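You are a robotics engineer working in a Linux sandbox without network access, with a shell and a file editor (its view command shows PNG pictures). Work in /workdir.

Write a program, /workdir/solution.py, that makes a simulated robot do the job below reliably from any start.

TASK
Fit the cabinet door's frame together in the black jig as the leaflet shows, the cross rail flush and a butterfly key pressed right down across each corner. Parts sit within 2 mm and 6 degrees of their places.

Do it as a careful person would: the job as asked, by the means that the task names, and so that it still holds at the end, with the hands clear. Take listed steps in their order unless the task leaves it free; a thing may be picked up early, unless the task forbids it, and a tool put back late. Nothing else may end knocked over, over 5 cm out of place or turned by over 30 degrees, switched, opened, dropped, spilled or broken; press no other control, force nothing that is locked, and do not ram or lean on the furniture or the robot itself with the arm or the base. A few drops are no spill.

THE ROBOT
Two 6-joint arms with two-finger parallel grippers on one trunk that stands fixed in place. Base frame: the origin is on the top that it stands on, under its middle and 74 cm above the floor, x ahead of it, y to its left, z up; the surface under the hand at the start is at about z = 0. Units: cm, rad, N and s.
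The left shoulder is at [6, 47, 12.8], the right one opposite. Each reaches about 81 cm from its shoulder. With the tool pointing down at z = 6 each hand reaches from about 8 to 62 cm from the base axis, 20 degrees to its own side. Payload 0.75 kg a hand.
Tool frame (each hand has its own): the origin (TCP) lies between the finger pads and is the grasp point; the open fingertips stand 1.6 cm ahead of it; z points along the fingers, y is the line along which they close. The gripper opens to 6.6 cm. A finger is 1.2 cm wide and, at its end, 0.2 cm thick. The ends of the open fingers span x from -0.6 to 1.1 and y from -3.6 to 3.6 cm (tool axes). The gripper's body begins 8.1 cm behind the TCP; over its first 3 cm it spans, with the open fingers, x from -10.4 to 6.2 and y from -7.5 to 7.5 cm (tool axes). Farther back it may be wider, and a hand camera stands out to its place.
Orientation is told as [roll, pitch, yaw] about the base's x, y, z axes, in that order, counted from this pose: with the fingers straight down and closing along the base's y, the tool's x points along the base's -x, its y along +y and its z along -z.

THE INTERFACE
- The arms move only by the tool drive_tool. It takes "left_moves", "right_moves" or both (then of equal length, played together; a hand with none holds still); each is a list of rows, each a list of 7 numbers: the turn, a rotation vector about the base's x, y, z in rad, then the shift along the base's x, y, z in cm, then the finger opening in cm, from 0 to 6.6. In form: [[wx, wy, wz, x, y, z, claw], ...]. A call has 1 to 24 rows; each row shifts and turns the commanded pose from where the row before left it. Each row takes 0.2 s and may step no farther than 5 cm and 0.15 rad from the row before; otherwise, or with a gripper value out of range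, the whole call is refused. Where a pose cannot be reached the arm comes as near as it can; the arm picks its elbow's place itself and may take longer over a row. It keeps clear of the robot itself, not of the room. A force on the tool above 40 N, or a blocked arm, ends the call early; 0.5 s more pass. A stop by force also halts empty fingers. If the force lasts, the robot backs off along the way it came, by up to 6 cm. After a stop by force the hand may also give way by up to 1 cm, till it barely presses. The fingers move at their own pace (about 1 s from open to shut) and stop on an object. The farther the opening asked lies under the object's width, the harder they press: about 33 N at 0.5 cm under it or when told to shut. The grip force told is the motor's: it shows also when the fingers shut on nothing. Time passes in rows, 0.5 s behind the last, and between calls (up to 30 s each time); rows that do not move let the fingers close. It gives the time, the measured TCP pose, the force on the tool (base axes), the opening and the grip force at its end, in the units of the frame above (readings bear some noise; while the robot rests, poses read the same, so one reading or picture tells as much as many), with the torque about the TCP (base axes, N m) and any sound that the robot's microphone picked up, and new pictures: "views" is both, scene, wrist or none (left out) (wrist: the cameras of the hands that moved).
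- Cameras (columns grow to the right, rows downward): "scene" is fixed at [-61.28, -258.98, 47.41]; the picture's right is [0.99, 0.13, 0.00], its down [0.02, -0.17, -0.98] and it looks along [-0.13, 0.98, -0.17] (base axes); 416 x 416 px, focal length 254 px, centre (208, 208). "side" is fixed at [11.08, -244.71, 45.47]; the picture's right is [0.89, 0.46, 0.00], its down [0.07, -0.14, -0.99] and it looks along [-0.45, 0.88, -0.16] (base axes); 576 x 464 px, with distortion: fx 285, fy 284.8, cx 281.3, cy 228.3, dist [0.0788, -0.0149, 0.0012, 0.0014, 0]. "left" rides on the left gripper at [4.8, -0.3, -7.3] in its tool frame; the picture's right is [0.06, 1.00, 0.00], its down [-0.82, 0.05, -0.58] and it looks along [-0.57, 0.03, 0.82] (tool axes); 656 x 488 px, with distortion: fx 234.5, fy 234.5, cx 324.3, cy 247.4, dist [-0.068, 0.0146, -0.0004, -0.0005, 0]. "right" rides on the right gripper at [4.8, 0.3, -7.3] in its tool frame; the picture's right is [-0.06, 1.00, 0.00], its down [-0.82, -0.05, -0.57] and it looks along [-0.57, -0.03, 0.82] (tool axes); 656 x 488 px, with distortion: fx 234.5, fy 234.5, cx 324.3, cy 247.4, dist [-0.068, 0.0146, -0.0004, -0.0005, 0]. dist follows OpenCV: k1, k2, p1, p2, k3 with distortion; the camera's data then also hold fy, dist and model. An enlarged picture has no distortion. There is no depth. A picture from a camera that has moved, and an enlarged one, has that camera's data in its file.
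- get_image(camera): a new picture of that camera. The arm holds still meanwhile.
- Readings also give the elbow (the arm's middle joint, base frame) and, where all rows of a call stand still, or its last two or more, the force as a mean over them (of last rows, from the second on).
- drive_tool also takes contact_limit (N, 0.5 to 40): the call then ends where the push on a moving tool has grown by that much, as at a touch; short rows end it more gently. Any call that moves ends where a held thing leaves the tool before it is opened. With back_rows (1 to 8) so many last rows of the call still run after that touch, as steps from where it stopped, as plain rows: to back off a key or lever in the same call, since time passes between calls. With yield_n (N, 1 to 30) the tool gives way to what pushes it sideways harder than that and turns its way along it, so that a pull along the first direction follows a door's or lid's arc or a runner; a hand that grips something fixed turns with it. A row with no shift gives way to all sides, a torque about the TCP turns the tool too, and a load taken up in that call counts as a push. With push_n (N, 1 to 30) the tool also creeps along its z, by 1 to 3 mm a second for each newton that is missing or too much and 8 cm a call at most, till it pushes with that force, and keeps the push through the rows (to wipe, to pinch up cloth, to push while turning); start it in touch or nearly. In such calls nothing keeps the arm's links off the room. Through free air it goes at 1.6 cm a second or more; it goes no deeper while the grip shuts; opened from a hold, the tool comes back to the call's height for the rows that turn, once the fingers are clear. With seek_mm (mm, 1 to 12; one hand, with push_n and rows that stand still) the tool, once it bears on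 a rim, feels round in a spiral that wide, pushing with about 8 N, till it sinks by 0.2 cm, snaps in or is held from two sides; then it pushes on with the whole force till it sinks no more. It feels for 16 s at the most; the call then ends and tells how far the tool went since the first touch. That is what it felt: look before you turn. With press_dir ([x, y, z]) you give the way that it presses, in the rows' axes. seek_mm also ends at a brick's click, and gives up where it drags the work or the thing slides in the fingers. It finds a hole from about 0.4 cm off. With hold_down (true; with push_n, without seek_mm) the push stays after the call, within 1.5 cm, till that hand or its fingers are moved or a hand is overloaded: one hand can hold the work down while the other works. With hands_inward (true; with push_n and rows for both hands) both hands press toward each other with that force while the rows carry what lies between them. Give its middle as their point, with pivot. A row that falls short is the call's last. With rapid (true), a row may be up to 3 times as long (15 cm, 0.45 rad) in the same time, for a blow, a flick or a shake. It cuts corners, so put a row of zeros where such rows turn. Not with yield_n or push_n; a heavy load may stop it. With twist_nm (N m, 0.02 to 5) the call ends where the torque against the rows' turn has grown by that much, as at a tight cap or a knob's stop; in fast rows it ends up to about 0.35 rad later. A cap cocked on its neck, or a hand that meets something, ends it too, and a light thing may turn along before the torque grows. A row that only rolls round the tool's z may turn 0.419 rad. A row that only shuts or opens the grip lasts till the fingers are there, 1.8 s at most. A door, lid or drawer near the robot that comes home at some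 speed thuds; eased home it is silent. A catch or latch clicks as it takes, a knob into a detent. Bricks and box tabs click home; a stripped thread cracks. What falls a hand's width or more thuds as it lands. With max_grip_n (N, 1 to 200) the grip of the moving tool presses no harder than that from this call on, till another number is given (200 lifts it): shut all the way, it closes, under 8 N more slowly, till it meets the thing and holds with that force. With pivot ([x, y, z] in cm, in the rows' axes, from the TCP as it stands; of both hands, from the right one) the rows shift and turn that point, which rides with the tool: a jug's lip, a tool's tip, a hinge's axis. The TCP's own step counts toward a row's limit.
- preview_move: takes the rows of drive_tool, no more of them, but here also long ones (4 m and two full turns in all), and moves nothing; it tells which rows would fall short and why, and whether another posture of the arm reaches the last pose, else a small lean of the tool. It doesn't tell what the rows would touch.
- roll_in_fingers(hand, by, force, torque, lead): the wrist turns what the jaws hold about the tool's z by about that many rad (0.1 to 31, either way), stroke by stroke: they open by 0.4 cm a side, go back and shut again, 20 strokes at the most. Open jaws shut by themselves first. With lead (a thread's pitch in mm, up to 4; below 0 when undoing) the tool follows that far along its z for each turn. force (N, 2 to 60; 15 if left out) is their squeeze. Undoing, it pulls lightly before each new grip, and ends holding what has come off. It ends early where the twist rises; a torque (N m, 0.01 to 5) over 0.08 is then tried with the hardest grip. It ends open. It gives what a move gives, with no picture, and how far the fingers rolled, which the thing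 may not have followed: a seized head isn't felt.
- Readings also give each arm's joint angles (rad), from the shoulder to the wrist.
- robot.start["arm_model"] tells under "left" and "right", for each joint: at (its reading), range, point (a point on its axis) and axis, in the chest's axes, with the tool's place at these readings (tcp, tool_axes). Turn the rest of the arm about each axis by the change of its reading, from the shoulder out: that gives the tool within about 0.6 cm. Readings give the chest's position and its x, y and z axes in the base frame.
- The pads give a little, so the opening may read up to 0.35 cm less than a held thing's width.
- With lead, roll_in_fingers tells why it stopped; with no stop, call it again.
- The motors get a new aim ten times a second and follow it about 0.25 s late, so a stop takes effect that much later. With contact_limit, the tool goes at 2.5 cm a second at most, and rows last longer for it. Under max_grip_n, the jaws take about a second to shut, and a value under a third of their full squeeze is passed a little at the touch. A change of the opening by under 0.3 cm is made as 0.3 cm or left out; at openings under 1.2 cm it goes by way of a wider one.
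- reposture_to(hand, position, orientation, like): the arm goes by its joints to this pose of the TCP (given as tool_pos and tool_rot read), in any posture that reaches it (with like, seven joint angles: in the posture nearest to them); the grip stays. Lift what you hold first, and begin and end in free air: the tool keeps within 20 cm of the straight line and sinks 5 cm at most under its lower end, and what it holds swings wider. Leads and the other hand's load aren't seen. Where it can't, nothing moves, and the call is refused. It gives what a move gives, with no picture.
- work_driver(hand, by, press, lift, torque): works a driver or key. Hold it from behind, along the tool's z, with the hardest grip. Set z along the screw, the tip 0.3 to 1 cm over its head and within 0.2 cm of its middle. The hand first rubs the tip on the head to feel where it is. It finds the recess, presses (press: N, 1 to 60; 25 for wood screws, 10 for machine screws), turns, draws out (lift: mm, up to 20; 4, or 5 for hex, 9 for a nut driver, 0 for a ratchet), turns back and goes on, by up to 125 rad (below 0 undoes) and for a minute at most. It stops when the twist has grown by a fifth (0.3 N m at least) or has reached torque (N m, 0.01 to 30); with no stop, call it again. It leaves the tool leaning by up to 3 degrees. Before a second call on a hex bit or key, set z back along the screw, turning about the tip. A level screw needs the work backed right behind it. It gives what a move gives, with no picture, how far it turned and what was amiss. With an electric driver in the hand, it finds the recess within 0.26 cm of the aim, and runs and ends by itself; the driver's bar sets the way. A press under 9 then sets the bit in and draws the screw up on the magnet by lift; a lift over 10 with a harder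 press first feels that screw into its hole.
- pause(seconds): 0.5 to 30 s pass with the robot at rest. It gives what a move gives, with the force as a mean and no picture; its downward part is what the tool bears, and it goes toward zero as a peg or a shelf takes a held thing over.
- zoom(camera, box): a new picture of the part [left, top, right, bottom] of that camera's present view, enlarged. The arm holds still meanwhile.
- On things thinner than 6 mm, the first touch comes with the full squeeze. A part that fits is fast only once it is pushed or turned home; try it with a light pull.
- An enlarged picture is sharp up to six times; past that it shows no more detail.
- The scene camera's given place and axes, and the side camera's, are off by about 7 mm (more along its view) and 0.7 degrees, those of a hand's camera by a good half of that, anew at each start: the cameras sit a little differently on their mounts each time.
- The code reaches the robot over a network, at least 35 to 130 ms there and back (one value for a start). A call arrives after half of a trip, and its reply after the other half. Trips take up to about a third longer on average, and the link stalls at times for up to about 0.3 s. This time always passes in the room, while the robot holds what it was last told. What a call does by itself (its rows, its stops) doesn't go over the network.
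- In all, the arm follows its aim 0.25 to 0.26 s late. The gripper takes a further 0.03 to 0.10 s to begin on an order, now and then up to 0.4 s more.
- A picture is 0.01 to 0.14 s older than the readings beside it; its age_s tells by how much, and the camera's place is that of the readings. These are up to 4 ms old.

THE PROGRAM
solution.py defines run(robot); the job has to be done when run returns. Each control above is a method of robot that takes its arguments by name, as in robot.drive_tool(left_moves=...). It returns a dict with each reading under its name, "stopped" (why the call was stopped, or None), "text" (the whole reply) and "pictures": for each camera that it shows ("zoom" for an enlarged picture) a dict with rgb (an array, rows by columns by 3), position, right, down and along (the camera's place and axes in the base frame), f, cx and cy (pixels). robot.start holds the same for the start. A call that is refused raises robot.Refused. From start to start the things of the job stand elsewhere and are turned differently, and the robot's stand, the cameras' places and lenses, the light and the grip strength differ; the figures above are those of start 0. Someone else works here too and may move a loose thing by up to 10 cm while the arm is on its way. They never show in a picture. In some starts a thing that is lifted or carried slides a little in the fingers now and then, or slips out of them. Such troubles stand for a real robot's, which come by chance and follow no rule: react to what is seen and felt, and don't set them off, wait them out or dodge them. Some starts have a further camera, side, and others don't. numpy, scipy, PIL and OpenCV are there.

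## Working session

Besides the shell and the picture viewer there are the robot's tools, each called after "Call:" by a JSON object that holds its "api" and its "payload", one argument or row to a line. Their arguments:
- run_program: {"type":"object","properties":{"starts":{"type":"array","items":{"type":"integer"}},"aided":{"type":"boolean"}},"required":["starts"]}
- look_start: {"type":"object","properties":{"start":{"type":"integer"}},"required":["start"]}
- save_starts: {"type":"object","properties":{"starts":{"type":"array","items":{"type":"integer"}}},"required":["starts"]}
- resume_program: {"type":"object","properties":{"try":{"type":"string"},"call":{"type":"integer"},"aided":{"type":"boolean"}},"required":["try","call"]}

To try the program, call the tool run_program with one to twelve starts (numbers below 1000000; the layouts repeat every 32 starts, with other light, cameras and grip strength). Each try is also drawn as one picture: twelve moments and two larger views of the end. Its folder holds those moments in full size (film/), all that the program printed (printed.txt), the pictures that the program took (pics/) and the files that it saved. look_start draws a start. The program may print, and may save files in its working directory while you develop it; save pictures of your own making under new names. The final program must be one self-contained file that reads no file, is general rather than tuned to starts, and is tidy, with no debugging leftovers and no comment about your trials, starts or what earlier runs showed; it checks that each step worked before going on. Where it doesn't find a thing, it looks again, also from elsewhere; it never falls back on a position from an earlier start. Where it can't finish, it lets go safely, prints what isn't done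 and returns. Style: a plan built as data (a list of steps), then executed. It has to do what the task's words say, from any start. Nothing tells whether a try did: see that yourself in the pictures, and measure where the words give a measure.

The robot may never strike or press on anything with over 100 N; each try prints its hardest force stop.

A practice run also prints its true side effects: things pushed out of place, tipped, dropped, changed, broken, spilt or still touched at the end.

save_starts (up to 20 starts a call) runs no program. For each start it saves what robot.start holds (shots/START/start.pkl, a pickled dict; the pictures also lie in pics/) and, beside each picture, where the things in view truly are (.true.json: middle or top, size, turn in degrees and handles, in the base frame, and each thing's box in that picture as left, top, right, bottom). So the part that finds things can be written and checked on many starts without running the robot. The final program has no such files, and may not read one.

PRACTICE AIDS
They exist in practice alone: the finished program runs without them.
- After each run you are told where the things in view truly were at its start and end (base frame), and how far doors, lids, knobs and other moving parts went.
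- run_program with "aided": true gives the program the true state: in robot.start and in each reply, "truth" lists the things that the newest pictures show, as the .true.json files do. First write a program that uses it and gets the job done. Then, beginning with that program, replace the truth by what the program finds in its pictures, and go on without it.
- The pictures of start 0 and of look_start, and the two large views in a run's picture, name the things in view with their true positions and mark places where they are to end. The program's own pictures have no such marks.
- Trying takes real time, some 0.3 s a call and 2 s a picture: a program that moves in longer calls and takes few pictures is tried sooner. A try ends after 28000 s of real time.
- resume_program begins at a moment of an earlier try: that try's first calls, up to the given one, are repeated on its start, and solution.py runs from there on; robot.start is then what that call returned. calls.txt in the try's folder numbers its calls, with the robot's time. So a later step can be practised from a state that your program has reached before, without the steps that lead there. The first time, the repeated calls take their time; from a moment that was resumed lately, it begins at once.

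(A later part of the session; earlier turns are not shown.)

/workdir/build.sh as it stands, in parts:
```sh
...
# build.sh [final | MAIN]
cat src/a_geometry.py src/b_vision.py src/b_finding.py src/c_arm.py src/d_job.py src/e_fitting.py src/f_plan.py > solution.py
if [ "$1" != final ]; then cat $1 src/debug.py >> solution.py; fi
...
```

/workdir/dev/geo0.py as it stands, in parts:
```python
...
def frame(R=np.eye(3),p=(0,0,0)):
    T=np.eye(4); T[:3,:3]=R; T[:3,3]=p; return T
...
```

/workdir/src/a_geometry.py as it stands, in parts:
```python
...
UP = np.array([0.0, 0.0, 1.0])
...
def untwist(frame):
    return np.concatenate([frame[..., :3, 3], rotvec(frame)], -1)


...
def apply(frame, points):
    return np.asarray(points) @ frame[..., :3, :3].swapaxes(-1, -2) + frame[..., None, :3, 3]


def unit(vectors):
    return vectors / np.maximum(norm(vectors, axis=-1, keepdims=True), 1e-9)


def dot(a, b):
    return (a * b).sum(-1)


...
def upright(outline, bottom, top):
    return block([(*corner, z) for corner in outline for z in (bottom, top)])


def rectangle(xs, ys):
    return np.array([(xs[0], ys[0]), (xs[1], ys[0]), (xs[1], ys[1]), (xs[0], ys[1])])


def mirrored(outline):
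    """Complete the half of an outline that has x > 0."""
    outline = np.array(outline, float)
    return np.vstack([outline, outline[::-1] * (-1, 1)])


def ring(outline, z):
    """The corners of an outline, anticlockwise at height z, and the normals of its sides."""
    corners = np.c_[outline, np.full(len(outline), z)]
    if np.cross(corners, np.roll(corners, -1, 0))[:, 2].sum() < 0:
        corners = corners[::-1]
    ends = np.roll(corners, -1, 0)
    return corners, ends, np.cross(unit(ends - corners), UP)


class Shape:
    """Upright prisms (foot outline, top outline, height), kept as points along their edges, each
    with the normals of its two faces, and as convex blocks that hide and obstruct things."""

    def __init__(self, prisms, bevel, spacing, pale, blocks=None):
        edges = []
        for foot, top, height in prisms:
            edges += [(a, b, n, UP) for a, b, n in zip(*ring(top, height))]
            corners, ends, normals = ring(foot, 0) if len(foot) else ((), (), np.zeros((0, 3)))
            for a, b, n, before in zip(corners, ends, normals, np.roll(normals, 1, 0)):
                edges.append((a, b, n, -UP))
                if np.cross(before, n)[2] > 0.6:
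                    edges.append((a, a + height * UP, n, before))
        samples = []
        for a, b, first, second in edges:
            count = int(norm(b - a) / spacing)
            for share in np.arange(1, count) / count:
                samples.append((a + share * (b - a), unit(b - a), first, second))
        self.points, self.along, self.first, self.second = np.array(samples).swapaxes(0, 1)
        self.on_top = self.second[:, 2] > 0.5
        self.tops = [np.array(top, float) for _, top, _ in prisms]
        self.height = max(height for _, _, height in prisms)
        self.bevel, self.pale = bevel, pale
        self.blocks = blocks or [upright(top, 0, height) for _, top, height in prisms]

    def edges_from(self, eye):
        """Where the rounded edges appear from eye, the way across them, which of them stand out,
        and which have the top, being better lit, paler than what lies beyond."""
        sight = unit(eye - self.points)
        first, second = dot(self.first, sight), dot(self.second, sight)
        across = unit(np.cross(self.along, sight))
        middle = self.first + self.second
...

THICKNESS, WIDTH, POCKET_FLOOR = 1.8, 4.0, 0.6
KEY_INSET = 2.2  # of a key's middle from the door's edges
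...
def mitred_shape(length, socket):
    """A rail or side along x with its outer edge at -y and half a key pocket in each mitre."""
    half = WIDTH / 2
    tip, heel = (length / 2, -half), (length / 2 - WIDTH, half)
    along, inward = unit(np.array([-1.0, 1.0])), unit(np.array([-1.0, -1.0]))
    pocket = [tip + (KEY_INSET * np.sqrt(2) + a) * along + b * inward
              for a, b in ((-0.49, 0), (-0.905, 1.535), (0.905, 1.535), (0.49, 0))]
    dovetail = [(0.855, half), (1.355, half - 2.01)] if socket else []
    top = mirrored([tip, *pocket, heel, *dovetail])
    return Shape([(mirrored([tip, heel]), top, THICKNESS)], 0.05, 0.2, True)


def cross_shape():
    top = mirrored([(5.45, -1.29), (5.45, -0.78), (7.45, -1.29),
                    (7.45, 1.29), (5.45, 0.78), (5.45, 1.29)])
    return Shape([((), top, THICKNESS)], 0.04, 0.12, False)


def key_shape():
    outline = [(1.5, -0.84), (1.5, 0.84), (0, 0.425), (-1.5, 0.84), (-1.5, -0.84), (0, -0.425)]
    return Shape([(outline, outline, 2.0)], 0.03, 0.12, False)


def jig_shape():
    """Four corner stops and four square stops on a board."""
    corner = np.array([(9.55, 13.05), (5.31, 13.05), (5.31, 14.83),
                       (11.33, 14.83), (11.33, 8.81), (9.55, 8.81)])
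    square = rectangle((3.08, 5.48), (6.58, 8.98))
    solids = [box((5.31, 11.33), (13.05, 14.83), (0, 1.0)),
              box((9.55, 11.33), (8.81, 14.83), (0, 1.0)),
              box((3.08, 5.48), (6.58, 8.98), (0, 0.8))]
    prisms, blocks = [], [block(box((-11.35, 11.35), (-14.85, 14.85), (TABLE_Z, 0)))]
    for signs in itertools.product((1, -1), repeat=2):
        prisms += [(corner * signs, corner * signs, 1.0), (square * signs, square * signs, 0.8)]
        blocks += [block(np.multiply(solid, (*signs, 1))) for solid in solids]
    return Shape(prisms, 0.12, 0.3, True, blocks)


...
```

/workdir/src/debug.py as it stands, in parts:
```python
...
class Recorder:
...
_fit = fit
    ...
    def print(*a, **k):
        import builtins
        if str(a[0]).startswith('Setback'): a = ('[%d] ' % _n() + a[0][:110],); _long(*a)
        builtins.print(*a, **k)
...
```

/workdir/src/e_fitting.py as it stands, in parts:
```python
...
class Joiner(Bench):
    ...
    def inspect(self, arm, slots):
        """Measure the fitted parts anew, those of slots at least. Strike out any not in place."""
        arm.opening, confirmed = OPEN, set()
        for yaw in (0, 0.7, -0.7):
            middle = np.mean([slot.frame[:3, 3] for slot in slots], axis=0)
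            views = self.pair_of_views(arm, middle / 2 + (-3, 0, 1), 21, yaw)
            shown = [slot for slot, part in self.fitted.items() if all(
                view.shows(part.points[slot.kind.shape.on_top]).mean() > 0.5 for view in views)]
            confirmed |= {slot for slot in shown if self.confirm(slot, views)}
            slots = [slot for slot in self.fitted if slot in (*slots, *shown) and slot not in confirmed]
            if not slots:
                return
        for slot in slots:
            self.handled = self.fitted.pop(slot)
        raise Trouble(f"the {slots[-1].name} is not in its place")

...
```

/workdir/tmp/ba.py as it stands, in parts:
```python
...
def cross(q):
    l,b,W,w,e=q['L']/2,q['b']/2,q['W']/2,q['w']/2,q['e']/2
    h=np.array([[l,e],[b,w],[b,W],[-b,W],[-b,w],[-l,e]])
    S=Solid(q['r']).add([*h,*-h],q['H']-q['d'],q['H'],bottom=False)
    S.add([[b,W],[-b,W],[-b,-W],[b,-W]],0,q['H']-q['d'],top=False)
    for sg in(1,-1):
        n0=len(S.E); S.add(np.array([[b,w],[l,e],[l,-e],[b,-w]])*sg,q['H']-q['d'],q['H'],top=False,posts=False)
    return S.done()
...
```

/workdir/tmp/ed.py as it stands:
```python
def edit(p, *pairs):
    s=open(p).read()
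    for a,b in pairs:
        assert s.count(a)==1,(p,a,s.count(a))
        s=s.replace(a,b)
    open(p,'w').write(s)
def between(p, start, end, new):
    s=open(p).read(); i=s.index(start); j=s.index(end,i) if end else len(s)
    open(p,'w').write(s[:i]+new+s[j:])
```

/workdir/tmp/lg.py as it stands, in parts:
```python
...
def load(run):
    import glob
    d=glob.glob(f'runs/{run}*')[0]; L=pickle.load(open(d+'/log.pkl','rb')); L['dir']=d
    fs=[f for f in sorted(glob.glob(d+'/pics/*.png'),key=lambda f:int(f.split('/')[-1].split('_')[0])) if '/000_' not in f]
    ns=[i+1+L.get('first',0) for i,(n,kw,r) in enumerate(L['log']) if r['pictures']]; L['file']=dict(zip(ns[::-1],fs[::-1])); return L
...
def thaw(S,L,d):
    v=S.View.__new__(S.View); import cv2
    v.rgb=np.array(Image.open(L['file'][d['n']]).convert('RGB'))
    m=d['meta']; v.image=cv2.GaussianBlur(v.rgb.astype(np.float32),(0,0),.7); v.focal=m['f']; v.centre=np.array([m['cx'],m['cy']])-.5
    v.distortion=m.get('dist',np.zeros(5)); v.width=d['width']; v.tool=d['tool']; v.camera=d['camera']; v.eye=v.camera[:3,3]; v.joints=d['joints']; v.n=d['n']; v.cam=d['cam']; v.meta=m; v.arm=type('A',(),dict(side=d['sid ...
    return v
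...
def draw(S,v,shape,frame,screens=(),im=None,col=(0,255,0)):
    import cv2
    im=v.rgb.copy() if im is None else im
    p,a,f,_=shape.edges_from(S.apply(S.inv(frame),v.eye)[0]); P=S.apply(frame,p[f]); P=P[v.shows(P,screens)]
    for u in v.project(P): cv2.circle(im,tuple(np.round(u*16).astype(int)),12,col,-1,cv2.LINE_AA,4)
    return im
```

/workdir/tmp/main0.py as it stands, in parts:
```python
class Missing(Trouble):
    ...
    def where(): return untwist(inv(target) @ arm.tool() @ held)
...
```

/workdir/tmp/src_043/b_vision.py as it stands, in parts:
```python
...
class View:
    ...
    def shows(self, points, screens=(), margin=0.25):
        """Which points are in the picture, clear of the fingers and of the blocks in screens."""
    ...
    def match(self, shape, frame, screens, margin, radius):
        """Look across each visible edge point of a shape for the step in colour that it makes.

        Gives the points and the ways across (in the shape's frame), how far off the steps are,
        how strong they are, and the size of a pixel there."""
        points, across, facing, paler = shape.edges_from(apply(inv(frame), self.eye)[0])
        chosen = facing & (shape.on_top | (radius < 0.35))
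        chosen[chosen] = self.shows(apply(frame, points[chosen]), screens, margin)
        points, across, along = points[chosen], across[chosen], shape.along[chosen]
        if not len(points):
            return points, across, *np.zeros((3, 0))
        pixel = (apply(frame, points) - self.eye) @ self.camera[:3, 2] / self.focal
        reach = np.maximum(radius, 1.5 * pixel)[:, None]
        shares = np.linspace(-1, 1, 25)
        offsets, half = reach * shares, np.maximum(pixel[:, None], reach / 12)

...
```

View /workdir/tmp/a.png

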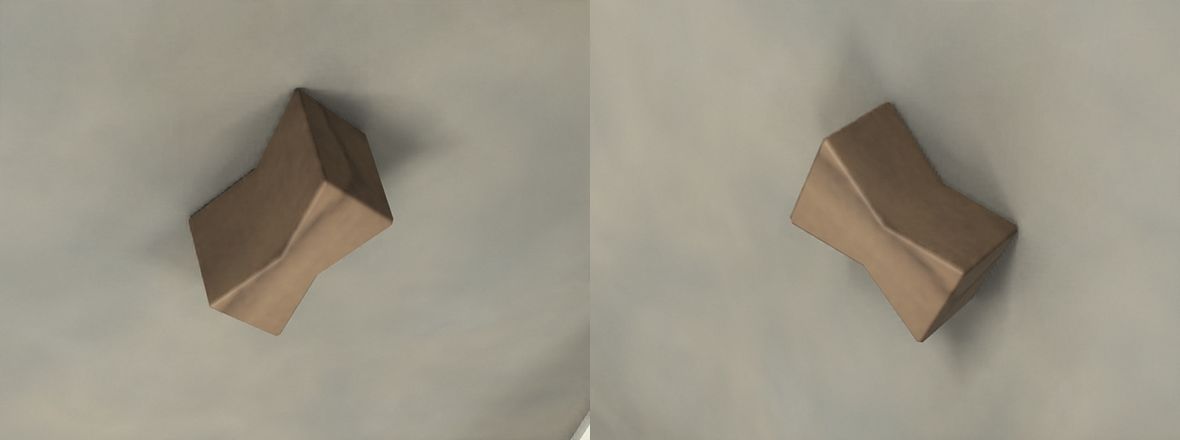

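```bash
cd /workdir && cp -r src tmp/src_051 && cat > tmp/e50.py <<'EOF'
import sys; sys.path[:0]=['tmp']
from ed import *
between('src/a_geometry.py','def ring(outline','THICKNESS, WIDTH','''def ring(outline, z):
    """The sides of an outline at height z, anticlockwise: their ends and their normals."""
    corners = np.c_[np.reshape(outline, (-1, 2)), np.full(len(outline), z)]
    if np.cross(corners, np.roll(corners, -1, 0))[:, 2].sum() < 0:
        corners = corners[::-1]
    ends = np.roll(corners, -1, 0)
    return corners, ends, np.cross(unit(ends - corners), UP)


FACES = np.array([(0, 0, 1), (0, 0, -1), (0, 1, 0), (0, -1, 0)])  # that a part can lie on


class Shape:
    """Upright prisms (foot outline, top outline, bottom, top), kept as points along their edges,
    each with the normals of its two faces, and as convex blocks that hide and obstruct things."""

    def __init__(self, prisms, bevel, spacing, pale, blocks=None):
        edges = []
        for foot, head, bottom, top in prisms:
            edges += [(a, b, normal, UP) for a, b, normal in zip(*ring(head, top))]
            corners, ends, normals = ring(foot, bottom)
            for a, b, normal, before in zip(corners, ends, normals, np.roll(normals, 1, 0)):
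                edges.append((a, b, normal, -UP))
                if np.cross(before, normal)[2] > 0.6:
                    edges.append((a, a + (top - bottom) * UP, normal, before))
        samples = []
        for a, b, first, second in edges:
            count = int(norm(b - a) / spacing)
            for share in np.arange(1, count) / count:
                samples.append((a + share * (b - a), unit(b - a), first, second))
        self.points, self.along, self.first, self.second = np.array(samples).swapaxes(0, 1)
        self.tops = [np.array(head, float) for _, head, _, _ in prisms if len(head)]
        self.height = max(top for *_, top in prisms)
        self.bevel, self.pale = bevel, pale
        self.blocks = blocks or [upright(head, 0, self.height) for head in self.tops]

    def edges_from(self, eye, up):
        """Where the rounded edges appear from eye, the way across them, which of them stand out,
        which bound the upper face, and where that, being better lit, is paler than the beyond."""
        sight, face = unit(eye - self.points), FACES[np.argmax(FACES @ (up + 0.3 * unit(eye)))]
        middle = self.first + self.second
        upper = np.where((self.first @ face > self.second @ face)[:, None], self.first, self.second)
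        seen = dot(upper, sight), dot(middle - upper, sight)
        across = unit(np.cross(self.along, sight))
        outward = across * np.sign(dot(across, middle))[:, None]
        bulge = np.where((np.minimum(*seen) > 0)[:, None], unit(middle), outward)
        core = self.points - self.bevel * middle / (1 + dot(self.first, self.second))[:, None]
        across[dot(across, middle - upper) < 0] *= -1
        return (core + self.bevel * bulge, across, np.maximum(*seen) > 0.25, upper @ face > 0.8,
                (upper @ up > 0.8) & (self.pale | (seen[1] > 0.1)))


''')
edit('src/a_geometry.py',
('Shape([(mirrored([tip, heel]), top, THICKNESS)]','Shape([(mirrored([tip, heel]), top, 0, THICKNESS)]'),
('''    top = mirrored([(5.45, -1.29), (5.45, -0.78), (7.45, -1.29),
                    (7.45, 1.29), (5.45, 0.78), (5.45, 1.29)])
    return Shape([((), top, THICKNESS)], 0.04, 0.12, False)
''','''    """A bar along x with a dovetail on the upper half of each end."""
    bar = rectangle((-5.45, 5.45), (-1.29, 1.29))
    tail = np.array([(5.45, -0.78), (7.45, -1.29), (7.45, 1.29), (5.45, 0.78)])
    return Shape([(bar, mirrored([bar[1], *tail, bar[2]]), 0, THICKNESS),
                  *((foot, (), THICKNESS / 2, THICKNESS) for foot in (tail, -tail))],
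                 0.04, 0.12, False)
'''),
('(outline, outline, 2.0)','(outline, outline, 0, 2.0)'),
('[(corner * signs, corner * signs, 1.0), (square * signs, square * signs, 0.8)]','[(corner * signs, corner * signs, 0, 1.0),\n                   (square * signs, square * signs, 0, 0.8)]'))
edit('src/b_vision.py',
('''        points, across, facing, paler = shape.edges_from(apply(inv(frame), self.eye)[0])
        chosen = facing & (shape.on_top | (radius < 0.35))
''','''        eye = apply(inv(frame), self.eye)[0]
        points, across, facing, on_top, paler = shape.edges_from(eye, frame[2, :3])
        chosen = facing & (on_top | (radius < 0.35))
'''))
edit('src/e_fitting.py',('view.shows(part.points[slot.kind.shape.on_top])','view.shows(part.points)'))
edit('tmp/lg.py',('p,a,f,_=shape.edges_from(S.apply(S.inv(frame),v.eye)[0])','p,a,f,_,_=shape.edges_from(S.apply(S.inv(frame),v.eye)[0],frame[2,:3])'))
EOF
python tmp/e50.py && ./build.sh && cat > tmp/c1.py <<'EOF'
"""refit logged fits of a shape"""
import sys,glob; sys.path[:0]=['tmp']
from lg import *; import solution as S
from collections import defaultdict
name=sys.argv[1]; R=defaultdict(list)
for run in sys.argv[2:]:
  for d in sorted(glob.glob('runs/%s*'%run)):
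    L=load(d[5:]); cache={}; last={}
    for n in L['notes']:
        if n[1]!=name: continue
        key=(tuple(v['n'] for v in n[3]),tuple(n[4]))
        if key not in last or n[8]>last[key][8]: last[key]=n
    for n in last.values():
        vs=[cache.get(v['n']) or cache.setdefault(v['n'],thaw(S,L,v)) for v in n[3]]
        sh=getattr(S,name).shape
        f=S._fit(sh,n[2],vs,n[4],n[5],n[6],-0.1 if name=='KEY' and vs[0].cam=='zoom' and vs[0].width<3.5 else 0.25)
        R[tuple(n[4])].append((n[8],f.score,*S.untwist(S.inv(n[7])@f.frame),d[5:],vs[0].n))
for k,v in R.items():
    a=np.array([x[:8] for x in v if x[0]>0.5]); print(k,len(a),'old',np.percentile(a[:,0],[0,10,50]),'new',np.percentile(a[:,1],[0,10,50]),'d',a[:,2:].mean(0),a[:,2:].std(0))
    print('   ',[(x[8],x[9],round(x[0],2),round(x[1],2)) for x in sorted(v,key=lambda x:x[1]) if x[0]>0.5][:5])
EOF
python tmp/c1.py CROSS 047 048 051
```

```text
(1, 1, 0.1, 0.01, 0.01, 0.1) 62 old [0.503 0.531 0.73 ] new [0.427 0.503 0.708] d [-0.002  0.002  0.002  0.     0.    -0.   ] [0.029 0.008 0.01  0.001 0.001 0.002]
    [('051_start27', 700, np.float64(0.53), np.float64(0.43)), ('048_start24', 439, np.float64(0.65), np.float64(0.46)), ('051_start27', 748, np.float64(0.53), np.float64(0.47)), ('051_start27', 293, np.float64(0.61), np.float64(0.49)), ('047_start16', 68, np.float64(0.52), np.float64(0.49))]
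(1, 1, 0.3, 0.02, 0.02, 0.1) 54 old [0.679 0.774 0.872] new [0.65  0.729 0.831] d [ 0.004 -0.002 -0.001 -0.001  0.     0.   ] [0.013 0.004 0.014 0.002 0.002 0.001]
    [('047_start19', 334, np.float64(0.75), np.float64(0.65)), ('051_start30', 296, np.float64(0.68), np.float64(0.68)), ('051_start27', 247, np.float64(0.71), np.float64(0.68)), ('051_start27', 304, np.float64(0.79), np.float64(0.69)), ('047_start7', 356, np.float64(0.76), np.float64(0.69))]
(0.4, 0.1, 0.4, 0.012, 0.08, 0.012) 49 old [0.735 0.825 0.888] new [0.606 0.721 0.812] d [-0.007 -0.     0.    -0.    -0.001 -0.   ] [0.038 0.004 0.012 0.001 0.003 0.001]
    [('047_start19', 341, np.float64(0.91), np.float64(0.61)), ('051_start27', 319, np.float64(0.74), np.float64(0.68)), ('051_start27', 317, np.float64(0.75), np.float64(0.69)), ('048_start22', 269, np.float64(0.79), np.float64(0.71)), ('048_start24', 357, np.float64(0.88), np.float64(0.72))]
(0.2, 0.2, 0.3, 0.1, 0.1, 0.03) 28 old [0.545 0.681 0.826] new [0.558 0.624 0.751] d [ 0.    -0.012  0.01  -0.006 -0.001 -0.   ] [0.048 0.042 0.041 0.023 0.004 0.002]
    [('051_start27', 755, np.float64(0.59), np.float64(0.56)), ('047_start17', 591, np.float64(0.55), np.float64(0.56)), ('051_start27', 803, np.float64(0.64), np.float64(0.57)), ('051_start27', 340, np.float64(0.71), np.float64(0.65)), ('047_start19', 398, np.float64(0.7), np.float64(0.66))]
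(0.2, 0.2, 0.4, 0.04, 0.04, 0.02) 142 old [0.599 0.731 0.801] new [0.514 0.69  0.742] d [-0.004 -0.002  0.01  -0.    -0.001  0.   ] [0.046 0.031 0.02  0.013 0.005 0.005]
    [('051_start27', 833, np.float64(0.61), np.float64(0.51)), ('051_start27', 837, np.float64(0.6), np.float64(0.56)), ('051_start27', 546, np.float64(0.66), np.float64(0.62)), ('051_start27', 449, np.float64(0.67), np.float64(0.64)), ('048_start20', 600, np.float64(0.73), np.float64(0.64))]
```

```bash
cd /workdir && ls && wc -l src/*.py && cat build.sh && cat src/a_geometry.py
```

```text
build.sh
dev
long.txt
pics
runs
shots
solution.py
src
start0
tmp
  292 src/a_geometry.py
  157 src/b_finding.py
  155 src/b_vision.py
  314 src/c_arm.py
  281 src/d_job.py
  115 src/debug.py
  277 src/e_fitting.py
   51 src/f_plan.py
 1642 total
#!/bin/sh
# build.sh [final | MAIN]
cat src/a_geometry.py src/b_vision.py src/b_finding.py src/c_arm.py src/d_job.py src/e_fitting.py src/f_plan.py > solution.py
if [ "$1" != final ]; then cat $1 src/debug.py >> solution.py; fi
python -c "import solution"
"""Fit a cabinet door's frame together in its jig.

The jig's frame serves as the world: its origin is the middle of the jig's floor, x runs along the
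door's short sides and y along its long rails. Lengths are in cm, angles in rad.

Both arms are first calibrated on the jig through their hand cameras. The parts are found in a top
view made of those cameras' pictures, and measured by fitting their edges.
"""
import contextlib
import itertools
from dataclasses import dataclass

import cv2
import numpy as np
from numpy.linalg import inv, norm
from scipy.optimize import least_squares
from scipy.spatial import ConvexHull
from scipy.spatial.transform import Rotation

UP = np.array([0.0, 0.0, 1.0])


class Trouble(Exception):
    """A step went wrong."""


class NoWay(Trouble):
    """An arm has not moved, for want of a way."""


# ---------------------------------------------------------------------------------------- poses

def pose(position=(0, 0, 0), turn=(0, 0, 0)):
    """4 x 4 pose from a position and a rotation vector, or a stack of poses from stacks."""
    position, turn = np.broadcast_arrays(np.array(position, float), np.array(turn, float))
    result = np.zeros(position.shape[:-1] + (4, 4))
    turns = Rotation.from_rotvec(turn.reshape(-1, 3).copy()).as_matrix()
    result[..., :3, :3] = turns.reshape(position.shape + (3,))
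    result[..., :3, 3] = position
    result[..., 3, 3] = 1
    return result


def level(x, y, z, yaw):
    return pose((x, y, z), UP * yaw)


def raised(frame, height):
    return pose(np.multiply.outer(height, UP)) @ frame


def rotvec(matrix):
    turns = Rotation.from_matrix(matrix[..., :3, :3].reshape(-1, 3, 3)).as_rotvec()
    return turns.reshape(matrix.shape[:-2] + (3,))


def twist(vector):
    return pose(vector[..., :3], vector[..., 3:])


def untwist(frame):
    return np.concatenate([frame[..., :3, 3], rotvec(frame)], -1)


def step_between(start, end):
    """Shift and turn from start to end, both along the axes in which the poses are given."""
    turn = rotvec(end[..., :3, :3] @ start[..., :3, :3].swapaxes(-1, -2))
    return np.concatenate([end[..., :3, 3] - start[..., :3, 3], turn], -1)


def apply(frame, points):
    return np.asarray(points) @ frame[..., :3, :3].swapaxes(-1, -2) + frame[..., None, :3, 3]


def unit(vectors):
    return vectors / np.maximum(norm(vectors, axis=-1, keepdims=True), 1e-9)


def dot(a, b):
    return (a * b).sum(-1)


def wrap(angle):
    return (angle + np.pi) % (2 * np.pi) - np.pi


def yaw_of(frame):
    return np.arctan2(-frame[..., 0, 1], frame[..., 1, 1])


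def tilt_of(frame):
    return np.arccos(np.clip(frame[..., 2, 2], -1, 1))


DOWN = pose(turn=(0, np.pi, 0))


# --------------------------------------------------------------------------------------- shapes

def block(corners):
    """A convex body as its bounding planes."""
    return np.unique(ConvexHull(corners).equations.round(6), axis=0)


def box(*values):
    """All combinations of the values given for each axis."""
    return list(itertools.product(*values))


def lattice(*ranges):
    """Points that fill a box."""
    return box(*(np.linspace(low, high, int((high - low) / 3) + 2) for low, high in ranges))


def circle(radius):
    angles = np.arange(16) * np.pi / 8
    return radius * np.c_[np.cos(angles), np.sin(angles)]


def upright(outline, bottom, top):
    return block([(*corner, z) for corner in outline for z in (bottom, top)])


def rectangle(xs, ys):
    return np.array([(xs[0], ys[0]), (xs[1], ys[0]), (xs[1], ys[1]), (xs[0], ys[1])])


def mirrored(outline):
    """Complete the half of an outline that has x > 0."""
    outline = np.array(outline, float)
    return np.vstack([outline, outline[::-1] * (-1, 1)])


def ring(outline, z):
    """The sides of an outline at height z, anticlockwise: their ends and their normals."""
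    corners = np.c_[np.reshape(outline, (-1, 2)), np.full(len(outline), z)]
    if np.cross(corners, np.roll(corners, -1, 0))[:, 2].sum() < 0:
        corners = corners[::-1]
    ends = np.roll(corners, -1, 0)
    return corners, ends, np.cross(unit(ends - corners), UP)


FACES = np.array([(0, 0, 1), (0, 0, -1), (0, 1, 0), (0, -1, 0)])  # that a part can lie on


class Shape:
    """Upright prisms (foot outline, top outline, bottom, top), kept as points along their edges,
    each with the normals of its two faces, and as convex blocks that hide and obstruct things."""

    def __init__(self, prisms, bevel, spacing, pale, blocks=None):
        edges = []
        for foot, head, bottom, top in prisms:
            edges += [(a, b, normal, UP) for a, b, normal in zip(*ring(head, top))]
            corners, ends, normals = ring(foot, bottom)
            for a, b, normal, before in zip(corners, ends, normals, np.roll(normals, 1, 0)):
                edges.append((a, b, normal, -UP))
                if np.cross(before, normal)[2] > 0.6:
                    edges.append((a, a + (top - bottom) * UP, normal, before))
        samples = []
        for a, b, first, second in edges:
            count = int(norm(b - a) / spacing)
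            for share in np.arange(1, count) / count:
                samples.append((a + share * (b - a), unit(b - a), first, second))
        self.points, self.along, self.first, self.second = np.array(samples).swapaxes(0, 1)
        self.tops = [np.array(head, float) for _, head, _, _ in prisms if len(head)]
        self.height = max(top for *_, top in prisms)
        self.bevel, self.pale = bevel, pale
        self.blocks = blocks or [upright(head, 0, self.height) for head in self.tops]

    def edges_from(self, eye, up):
        """Where the rounded edges appear from eye, the way across them, which of them stand out,
        which bound the upper face, and where that, being better lit, is paler than the beyond."""
        sight, face = unit(eye - self.points), FACES[np.argmax(FACES @ (up + 0.3 * unit(eye)))]
        middle = self.first + self.second
        upper = np.where((self.first @ face > self.second @ face)[:, None], self.first, self.second)
        seen = dot(upper, sight), dot(middle - upper, sight)
        across = unit(np.cross(self.along, sight))
        outward = across * np.sign(dot(across, middle))[:, None]
        bulge = np.where((np.minimum(*seen) > 0)[:, None], unit(middle), outward)
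        core = self.points - self.bevel * middle / (1 + dot(self.first, self.second))[:, None]
        across[dot(across, middle - upper) < 0] *= -1
        return (core + self.bevel * bulge, across, np.maximum(*seen) > 0.25, upper @ face > 0.8,
                (upper @ up > 0.8) & (self.pale | (seen[1] > 0.1)))


THICKNESS, WIDTH, POCKET_FLOOR = 1.8, 4.0, 0.6
KEY_INSET = 2.2  # of a key's middle from the door's edges
DOOR_X, DOOR_Y = 19.0, 26.0
TABLE_Z = -1.5


def mitred_shape(length, socket):
    """A rail or side along x with its outer edge at -y and half a key pocket in each mitre."""
    half = WIDTH / 2
    tip, heel = (length / 2, -half), (length / 2 - WIDTH, half)
    along, inward = unit(np.array([-1.0, 1.0])), unit(np.array([-1.0, -1.0]))
    pocket = [tip + (KEY_INSET * np.sqrt(2) + a) * along + b * inward
              for a, b in ((-0.49, 0), (-0.905, 1.535), (0.905, 1.535), (0.49, 0))]
    dovetail = [(0.855, half), (1.355, half - 2.01)] if socket else []
    top = mirrored([tip, *pocket, heel, *dovetail])
    return Shape([(mirrored([tip, heel]), top, 0, THICKNESS)], 0.05, 0.2, True)


def cross_shape():
    """A bar along x with a dovetail on the upper half of each end."""
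    bar = rectangle((-5.45, 5.45), (-1.29, 1.29))
    tail = np.array([(5.45, -0.78), (7.45, -1.29), (7.45, 1.29), (5.45, 0.78)])
    return Shape([(bar, mirrored([bar[1], *tail, bar[2]]), 0, THICKNESS),
                  *((foot, (), THICKNESS / 2, THICKNESS) for foot in (tail, -tail))],
                 0.04, 0.12, False)


def key_shape():
    outline = [(1.5, -0.84), (1.5, 0.84), (0, 0.425), (-1.5, 0.84), (-1.5, -0.84), (0, -0.425)]
    return Shape([(outline, outline, 0, 2.0)], 0.03, 0.12, False)


def jig_shape():
    """Four corner stops and four square stops on a board."""
    corner = np.array([(9.55, 13.05), (5.31, 13.05), (5.31, 14.83),
                       (11.33, 14.83), (11.33, 8.81), (9.55, 8.81)])
    square = rectangle((3.08, 5.48), (6.58, 8.98))
    solids = [box((5.31, 11.33), (13.05, 14.83), (0, 1.0)),
              box((9.55, 11.33), (8.81, 14.83), (0, 1.0)),
              box((3.08, 5.48), (6.58, 8.98), (0, 0.8))]
    prisms, blocks = [], [block(box((-11.35, 11.35), (-14.85, 14.85), (TABLE_Z, 0)))]
    for signs in itertools.product((1, -1), repeat=2):
        prisms += [(corner * signs, corner * signs, 0, 1.0),
                   (square * signs, square * signs, 0, 0.8)]
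        blocks += [block(np.multiply(solid, (*signs, 1))) for solid in solids]
    return Shape(prisms, 0.12, 0.3, True, blocks)


JIG = jig_shape()
OVER_JIG = upright(rectangle((-11.35, 11.35), (-14.85, 14.85)), TABLE_Z, 5)
TABLE = upright(rectangle((-200, 200), (-200, 200)), -20, TABLE_Z)
SANDER = [upright(rectangle((-9.5, 14), (55, 79)), TABLE_Z, 8),  # the machine next to the jig
          upright(circle(3.5) + (2, 66), TABLE_Z, 19)]
FURNITURE = [TABLE, *SANDER, *JIG.blocks]


def placed_blocks(blocks, frame):
    return [planes @ inv(frame) for planes in blocks]


def flattened(blocks, factor):
    """The same blocks, for gaps in which the room above them counts so many times over."""
    return [planes * np.where(planes[:, 2:3] > 0.9, factor, 1) for planes in blocks]


def gaps_to(blocks, points):
    """For each block, a lower bound on each point's distance from it; below 0 inside."""
    gaps = [(points @ planes[:, :3].T + planes[:, 3]).max(-1) for planes in blocks]
    return np.reshape(gaps, (len(blocks), *points.shape[:-1]))


def gap_to(blocks, points):
    return gaps_to(blocks, points).min(0, initial=np.inf)


def hidden_by(blocks, points, eye):
    """Which points have a block between them and the eye."""
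    hidden = np.zeros(len(points), bool)
    for planes in blocks:
        here = points @ planes[:, :3].T + planes[:, 3]
        there = planes[:, :3] @ eye + planes[:, 3]
        crossing = here / np.where(here == there, 1e-9, here - there)
        enters = np.where(here > 0, np.where(there > 0, 2, crossing), 0).max(1)
        leaves = np.where((here <= 0) & (there > 0), crossing, 1).min(1)
        hidden |= (enters < leaves) & (leaves * norm(eye - points, axis=1) > 0.15)
    return hidden


def finger_corners(opening, side, margin=0.0):
    """One finger, in the tool's frame."""
    inner = opening / 2 - margin
    tip = box((-0.2 - margin, 0.9 + margin), (inner, opening / 2 + 0.2 + margin), [1.6 + margin])
    root = box((-1.4 - margin, 3.65 + margin), (inner, opening / 2 + 2.0 + margin), [-7.3])
    return np.array(tip + root) * (1, side, 1)


TIP = np.array([0.35, 0, 1.6])
PALM = [*lattice((-2.5, 4), (-7.5, 7.5), (-11, -7.5)), *lattice((-10.4, 6.2), (-2.2, 2.2), (-13, -7.2)),
        *lattice((-4, 4), (-4, 4), (-24, -16))]


def hand_points(opening):
    """Points all over the hand, in the tool's frame."""
    fingers = np.array([finger_corners(opening, side) for side in (1, -1)])
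    tips, roots = fingers[:, :4].reshape(-1, 3), fingers[:, 4:].reshape(-1, 3)
    shares = (0, 0.07, 0.15, 0.25, 0.4, 0.6, 0.8)
    return np.vstack([PALM] + [tips + share * (roots - tips) for share in shares])
```

```bash
cd /workdir && cat src/b_vision.py
```

```text
# --------------------------------------------------------------------------------------- vision

def camera_pose(picture):
    axes = np.column_stack([picture["right"], picture["down"], picture["along"]])
    return pose(picture["position"], rotvec(axes))


class View:
    """A picture from a hand's camera, placed in the world by that arm's calibration."""

    def __init__(self, arm, picture):
        self.arm, self.width = arm, arm.width
        self.joints = arm.joints_for(camera_pose(picture) @ inv(arm.mount), arm.joints)
        self.image = cv2.GaussianBlur(picture["rgb"].astype(np.float32), (0, 0), 0.7)
        self.focal = picture["f"]
        self.centre = np.array([picture["cx"], picture["cy"]]) - 0.5
        self.distortion = picture.get("dist", np.zeros(5))
        self.refresh()

    def refresh(self):
        self.tool, self.camera = self.arm.tool(self.joints), self.arm.camera(self.joints)
        self.eye = self.camera[:3, 3]

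    def project(self, points):
        local = (points - self.eye) @ self.camera[:3, :3]
        ray = local[..., :2] / np.maximum(local[..., 2:], 0.1)
        r2, xy = dot(ray, ray)[..., None], ray[..., :1] * ray[..., 1:]
        k1, k2, p1, p2, k3 = self.distortion
        bent = (ray * (1 + r2 * (k1 + r2 * (k2 + r2 * k3)))
                + 2 * xy * (p1, p2) + (r2 + 2 * ray ** 2) * (p2, p1))
        return self.focal * bent + self.centre

    def colours(self, points):
        """The colours at a table (rows x columns x 3) of points."""
        pixels = self.project(points).astype(np.float32)
        return cv2.remap(self.image, pixels, None, cv2.INTER_LINEAR, borderMode=cv2.BORDER_REPLICATE)

    def shows(self, points, screens=(), margin=0.25):
        """Which points are in the picture, clear of the fingers and of the blocks in screens."""
        pixels = self.project(points)
        shown = ((pixels > 4) & (pixels < np.subtract(self.image.shape[1::-1], 5))).all(1)
        fingers = [block(apply(self.tool, finger_corners(self.width, side, margin)))
                   for side in (1, -1)]
        shown[shown] = ~hidden_by([*fingers, *screens], points[shown], self.eye)
        return shown

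    def match(self, shape, frame, screens, margin, radius):
        """Look across each visible edge point of a shape for the step in colour that it makes.

        Gives the points and the ways across (in the shape's frame), how far off the steps are,
        how strong they are, and the size of a pixel there."""
        eye = apply(inv(frame), self.eye)[0]
        points, across, facing, on_top, paler = shape.edges_from(eye, frame[2, :3])
        chosen = facing & (on_top | (radius < 0.35))
        chosen[chosen] = self.shows(apply(frame, points[chosen]), screens, margin)
        points, across, along = points[chosen], across[chosen], shape.along[chosen]
        if not len(points):
            return points, across, *np.zeros((3, 0))
        pixel = (apply(frame, points) - self.eye) @ self.camera[:3, 2] / self.focal
        reach = np.maximum(radius, 1.5 * pixel)[:, None]
        shares = np.linspace(-1, 1, 25)
        offsets, half = reach * shares, np.maximum(pixel[:, None], reach / 12)

        def profile(distances):
            line = points[:, None] + across[:, None] * distances[..., None]
            return sum(self.colours(apply(frame, line + (side * along)[:, None]))
                       for side in (-0.06, 0, 0.06)) / 3

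        inner, outer = profile(offsets - half), profile(offsets + half)
        step = (inner - outer) / (20 + (inner + outer).mean((1, 2), keepdims=True) / 2)
        light = step.mean(2, keepdims=True)
        strength = norm(light + 2.5 * (step - light), axis=2)
        strength[paler[chosen]] *= light[paler[chosen], :, 0] > 0
        before, here, after = strength[:, :-2], strength[:, 1:-1], strength[:, 2:]
        peaks = here * (here >= before) * (here > after)
        merit = np.minimum(peaks, 0.2 + 0.2 * peaks) * np.exp(-shares[1:-1] ** 2)
        best = np.arange(len(points)), merit.argmax(1)
        between = (before - after)[best] / np.minimum(2 * (before - 2 * here + after)[best], -1e-6)
        found = offsets[:, 1:-1][best] + np.clip(between, -0.5, 0.5) * reach[:, 0] / 12
        return points, across, found, peaks[best], pixel


@dataclass
class Fit:
    frame: np.ndarray        # the shape's pose
    information: np.ndarray  # inverse covariance of a twist in the shape's frame
    score: float             # the share of its visible edge points that the pictures bear out
    count: int               # how many edge points are visible


def fit(shape, start, views, spread, radii, screens=(), margin=0.25):
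    """Move a shape from start, where it lies to within spread (a twist), onto the pictured edges,
    looking for them within each of the radii in turn, but not within margin of the fingers."""
    prior, frame = np.diag(1 / np.square(spread)), start
    for radius in radii:
        points, across, found, strength, pixel = (
            np.concatenate(column) for column in
            zip(*(view.match(shape, frame, screens, margin, radius) for view in views)))
        jacobian = np.c_[across, np.cross(points, across)]
        noise = np.hypot(0.5 * pixel, max(0.02, 0.2 * radius))
        so_far, change = untwist(inv(start) @ frame), np.zeros(6)
        for loose in (4, 3, 2, 1.5, 1.5):
            misfit = (found - jacobian @ change) / noise
            weights = (strength > 0.03) / (1 + (misfit / loose) ** 2) ** 2 / (4 * noise ** 2)
            information = jacobian.T @ (weights[:, None] * jacobian)
            change = np.linalg.solve(information + prior,
                                     jacobian.T @ (weights * found) - prior @ so_far)
        frame = frame @ twist(change)
    agrees = (strength > 0.05) & (abs(found - jacobian @ change) < 1.3 * noise)
    return Fit(frame, information, agrees.sum() / max(len(agrees), 1), len(agrees))


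class Grid:
    """Square cells on a level plane; a map over them has y down its rows and x along them."""

    def __init__(self, low, high, z, cell):
        xs, ys = (np.arange(a, b, cell) for a, b in zip(low[:2], high[:2]))
        self.points = np.dstack([*np.meshgrid(xs, ys), np.full((len(ys), len(xs)), z)])
        self.cell = cell

    def paint(self, view, screens=()):
        """What a view shows of the plane, and where it shows it."""
        shown = view.shows(self.points.reshape(-1, 3), screens).reshape(self.points.shape[:2])
        return view.colours(self.points), shown

    def stencil(self, outlines, yaw, radius, scale=1.0):
        """The outlines turned by yaw, filled in on a square of cells."""
        size = int(radius / self.cell)
        stencil = np.zeros((2 * size + 1, 2 * size + 1), np.uint8)
        turn = level(0, 0, 0, yaw)[:2, :2] * scale / self.cell
        corners = [np.round((outline @ turn.T + size) * 16).astype(np.int32) for outline in outlines]
        return cv2.fillPoly(stencil, corners, 1, shift=4).astype(np.float32)


def spot_jig(view, around):
    """Where the jig's pattern of pale stops on a dark board best fits a view, and how well."""
    grid = Grid(around - 45, around + 45, around[2], 0.4)
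    colours, shown = grid.paint(view)
    light = np.log(colours.mean(2) + 10)
    light = np.where(shown, np.clip(light - np.median(light[shown]), -0.4, 0.4), 0)
    light = cv2.GaussianBlur(light.astype(np.float32), (0, 0), 1.2)
    best = (-np.inf, None)
    for yaw, scale in itertools.product(np.arange(-15, 15) * np.pi / 30, (0.9, 1.0, 1.1)):
        stops = grid.stencil(JIG.tops, yaw, 21, scale)
        board = grid.stencil([rectangle((-11.3, 11.3), (-14.8, 14.8))], yaw, 21, scale) * (1 - stops)
        near = cv2.dilate(stops, np.ones((9, 9))) * board
        kernel = 2 * stops / stops.sum() - board / board.sum() - near / near.sum()
        scores = cv2.filter2D(light, -1, kernel, borderType=cv2.BORDER_CONSTANT)
        if scores.max() > best[0]:
            spot = grid.points[np.unravel_index(scores.argmax(), scores.shape)]
            spot = view.eye + (spot - view.eye) / scale
            best = (scores.max(), level(*(spot - JIG.height * UP), yaw))
    return best
```

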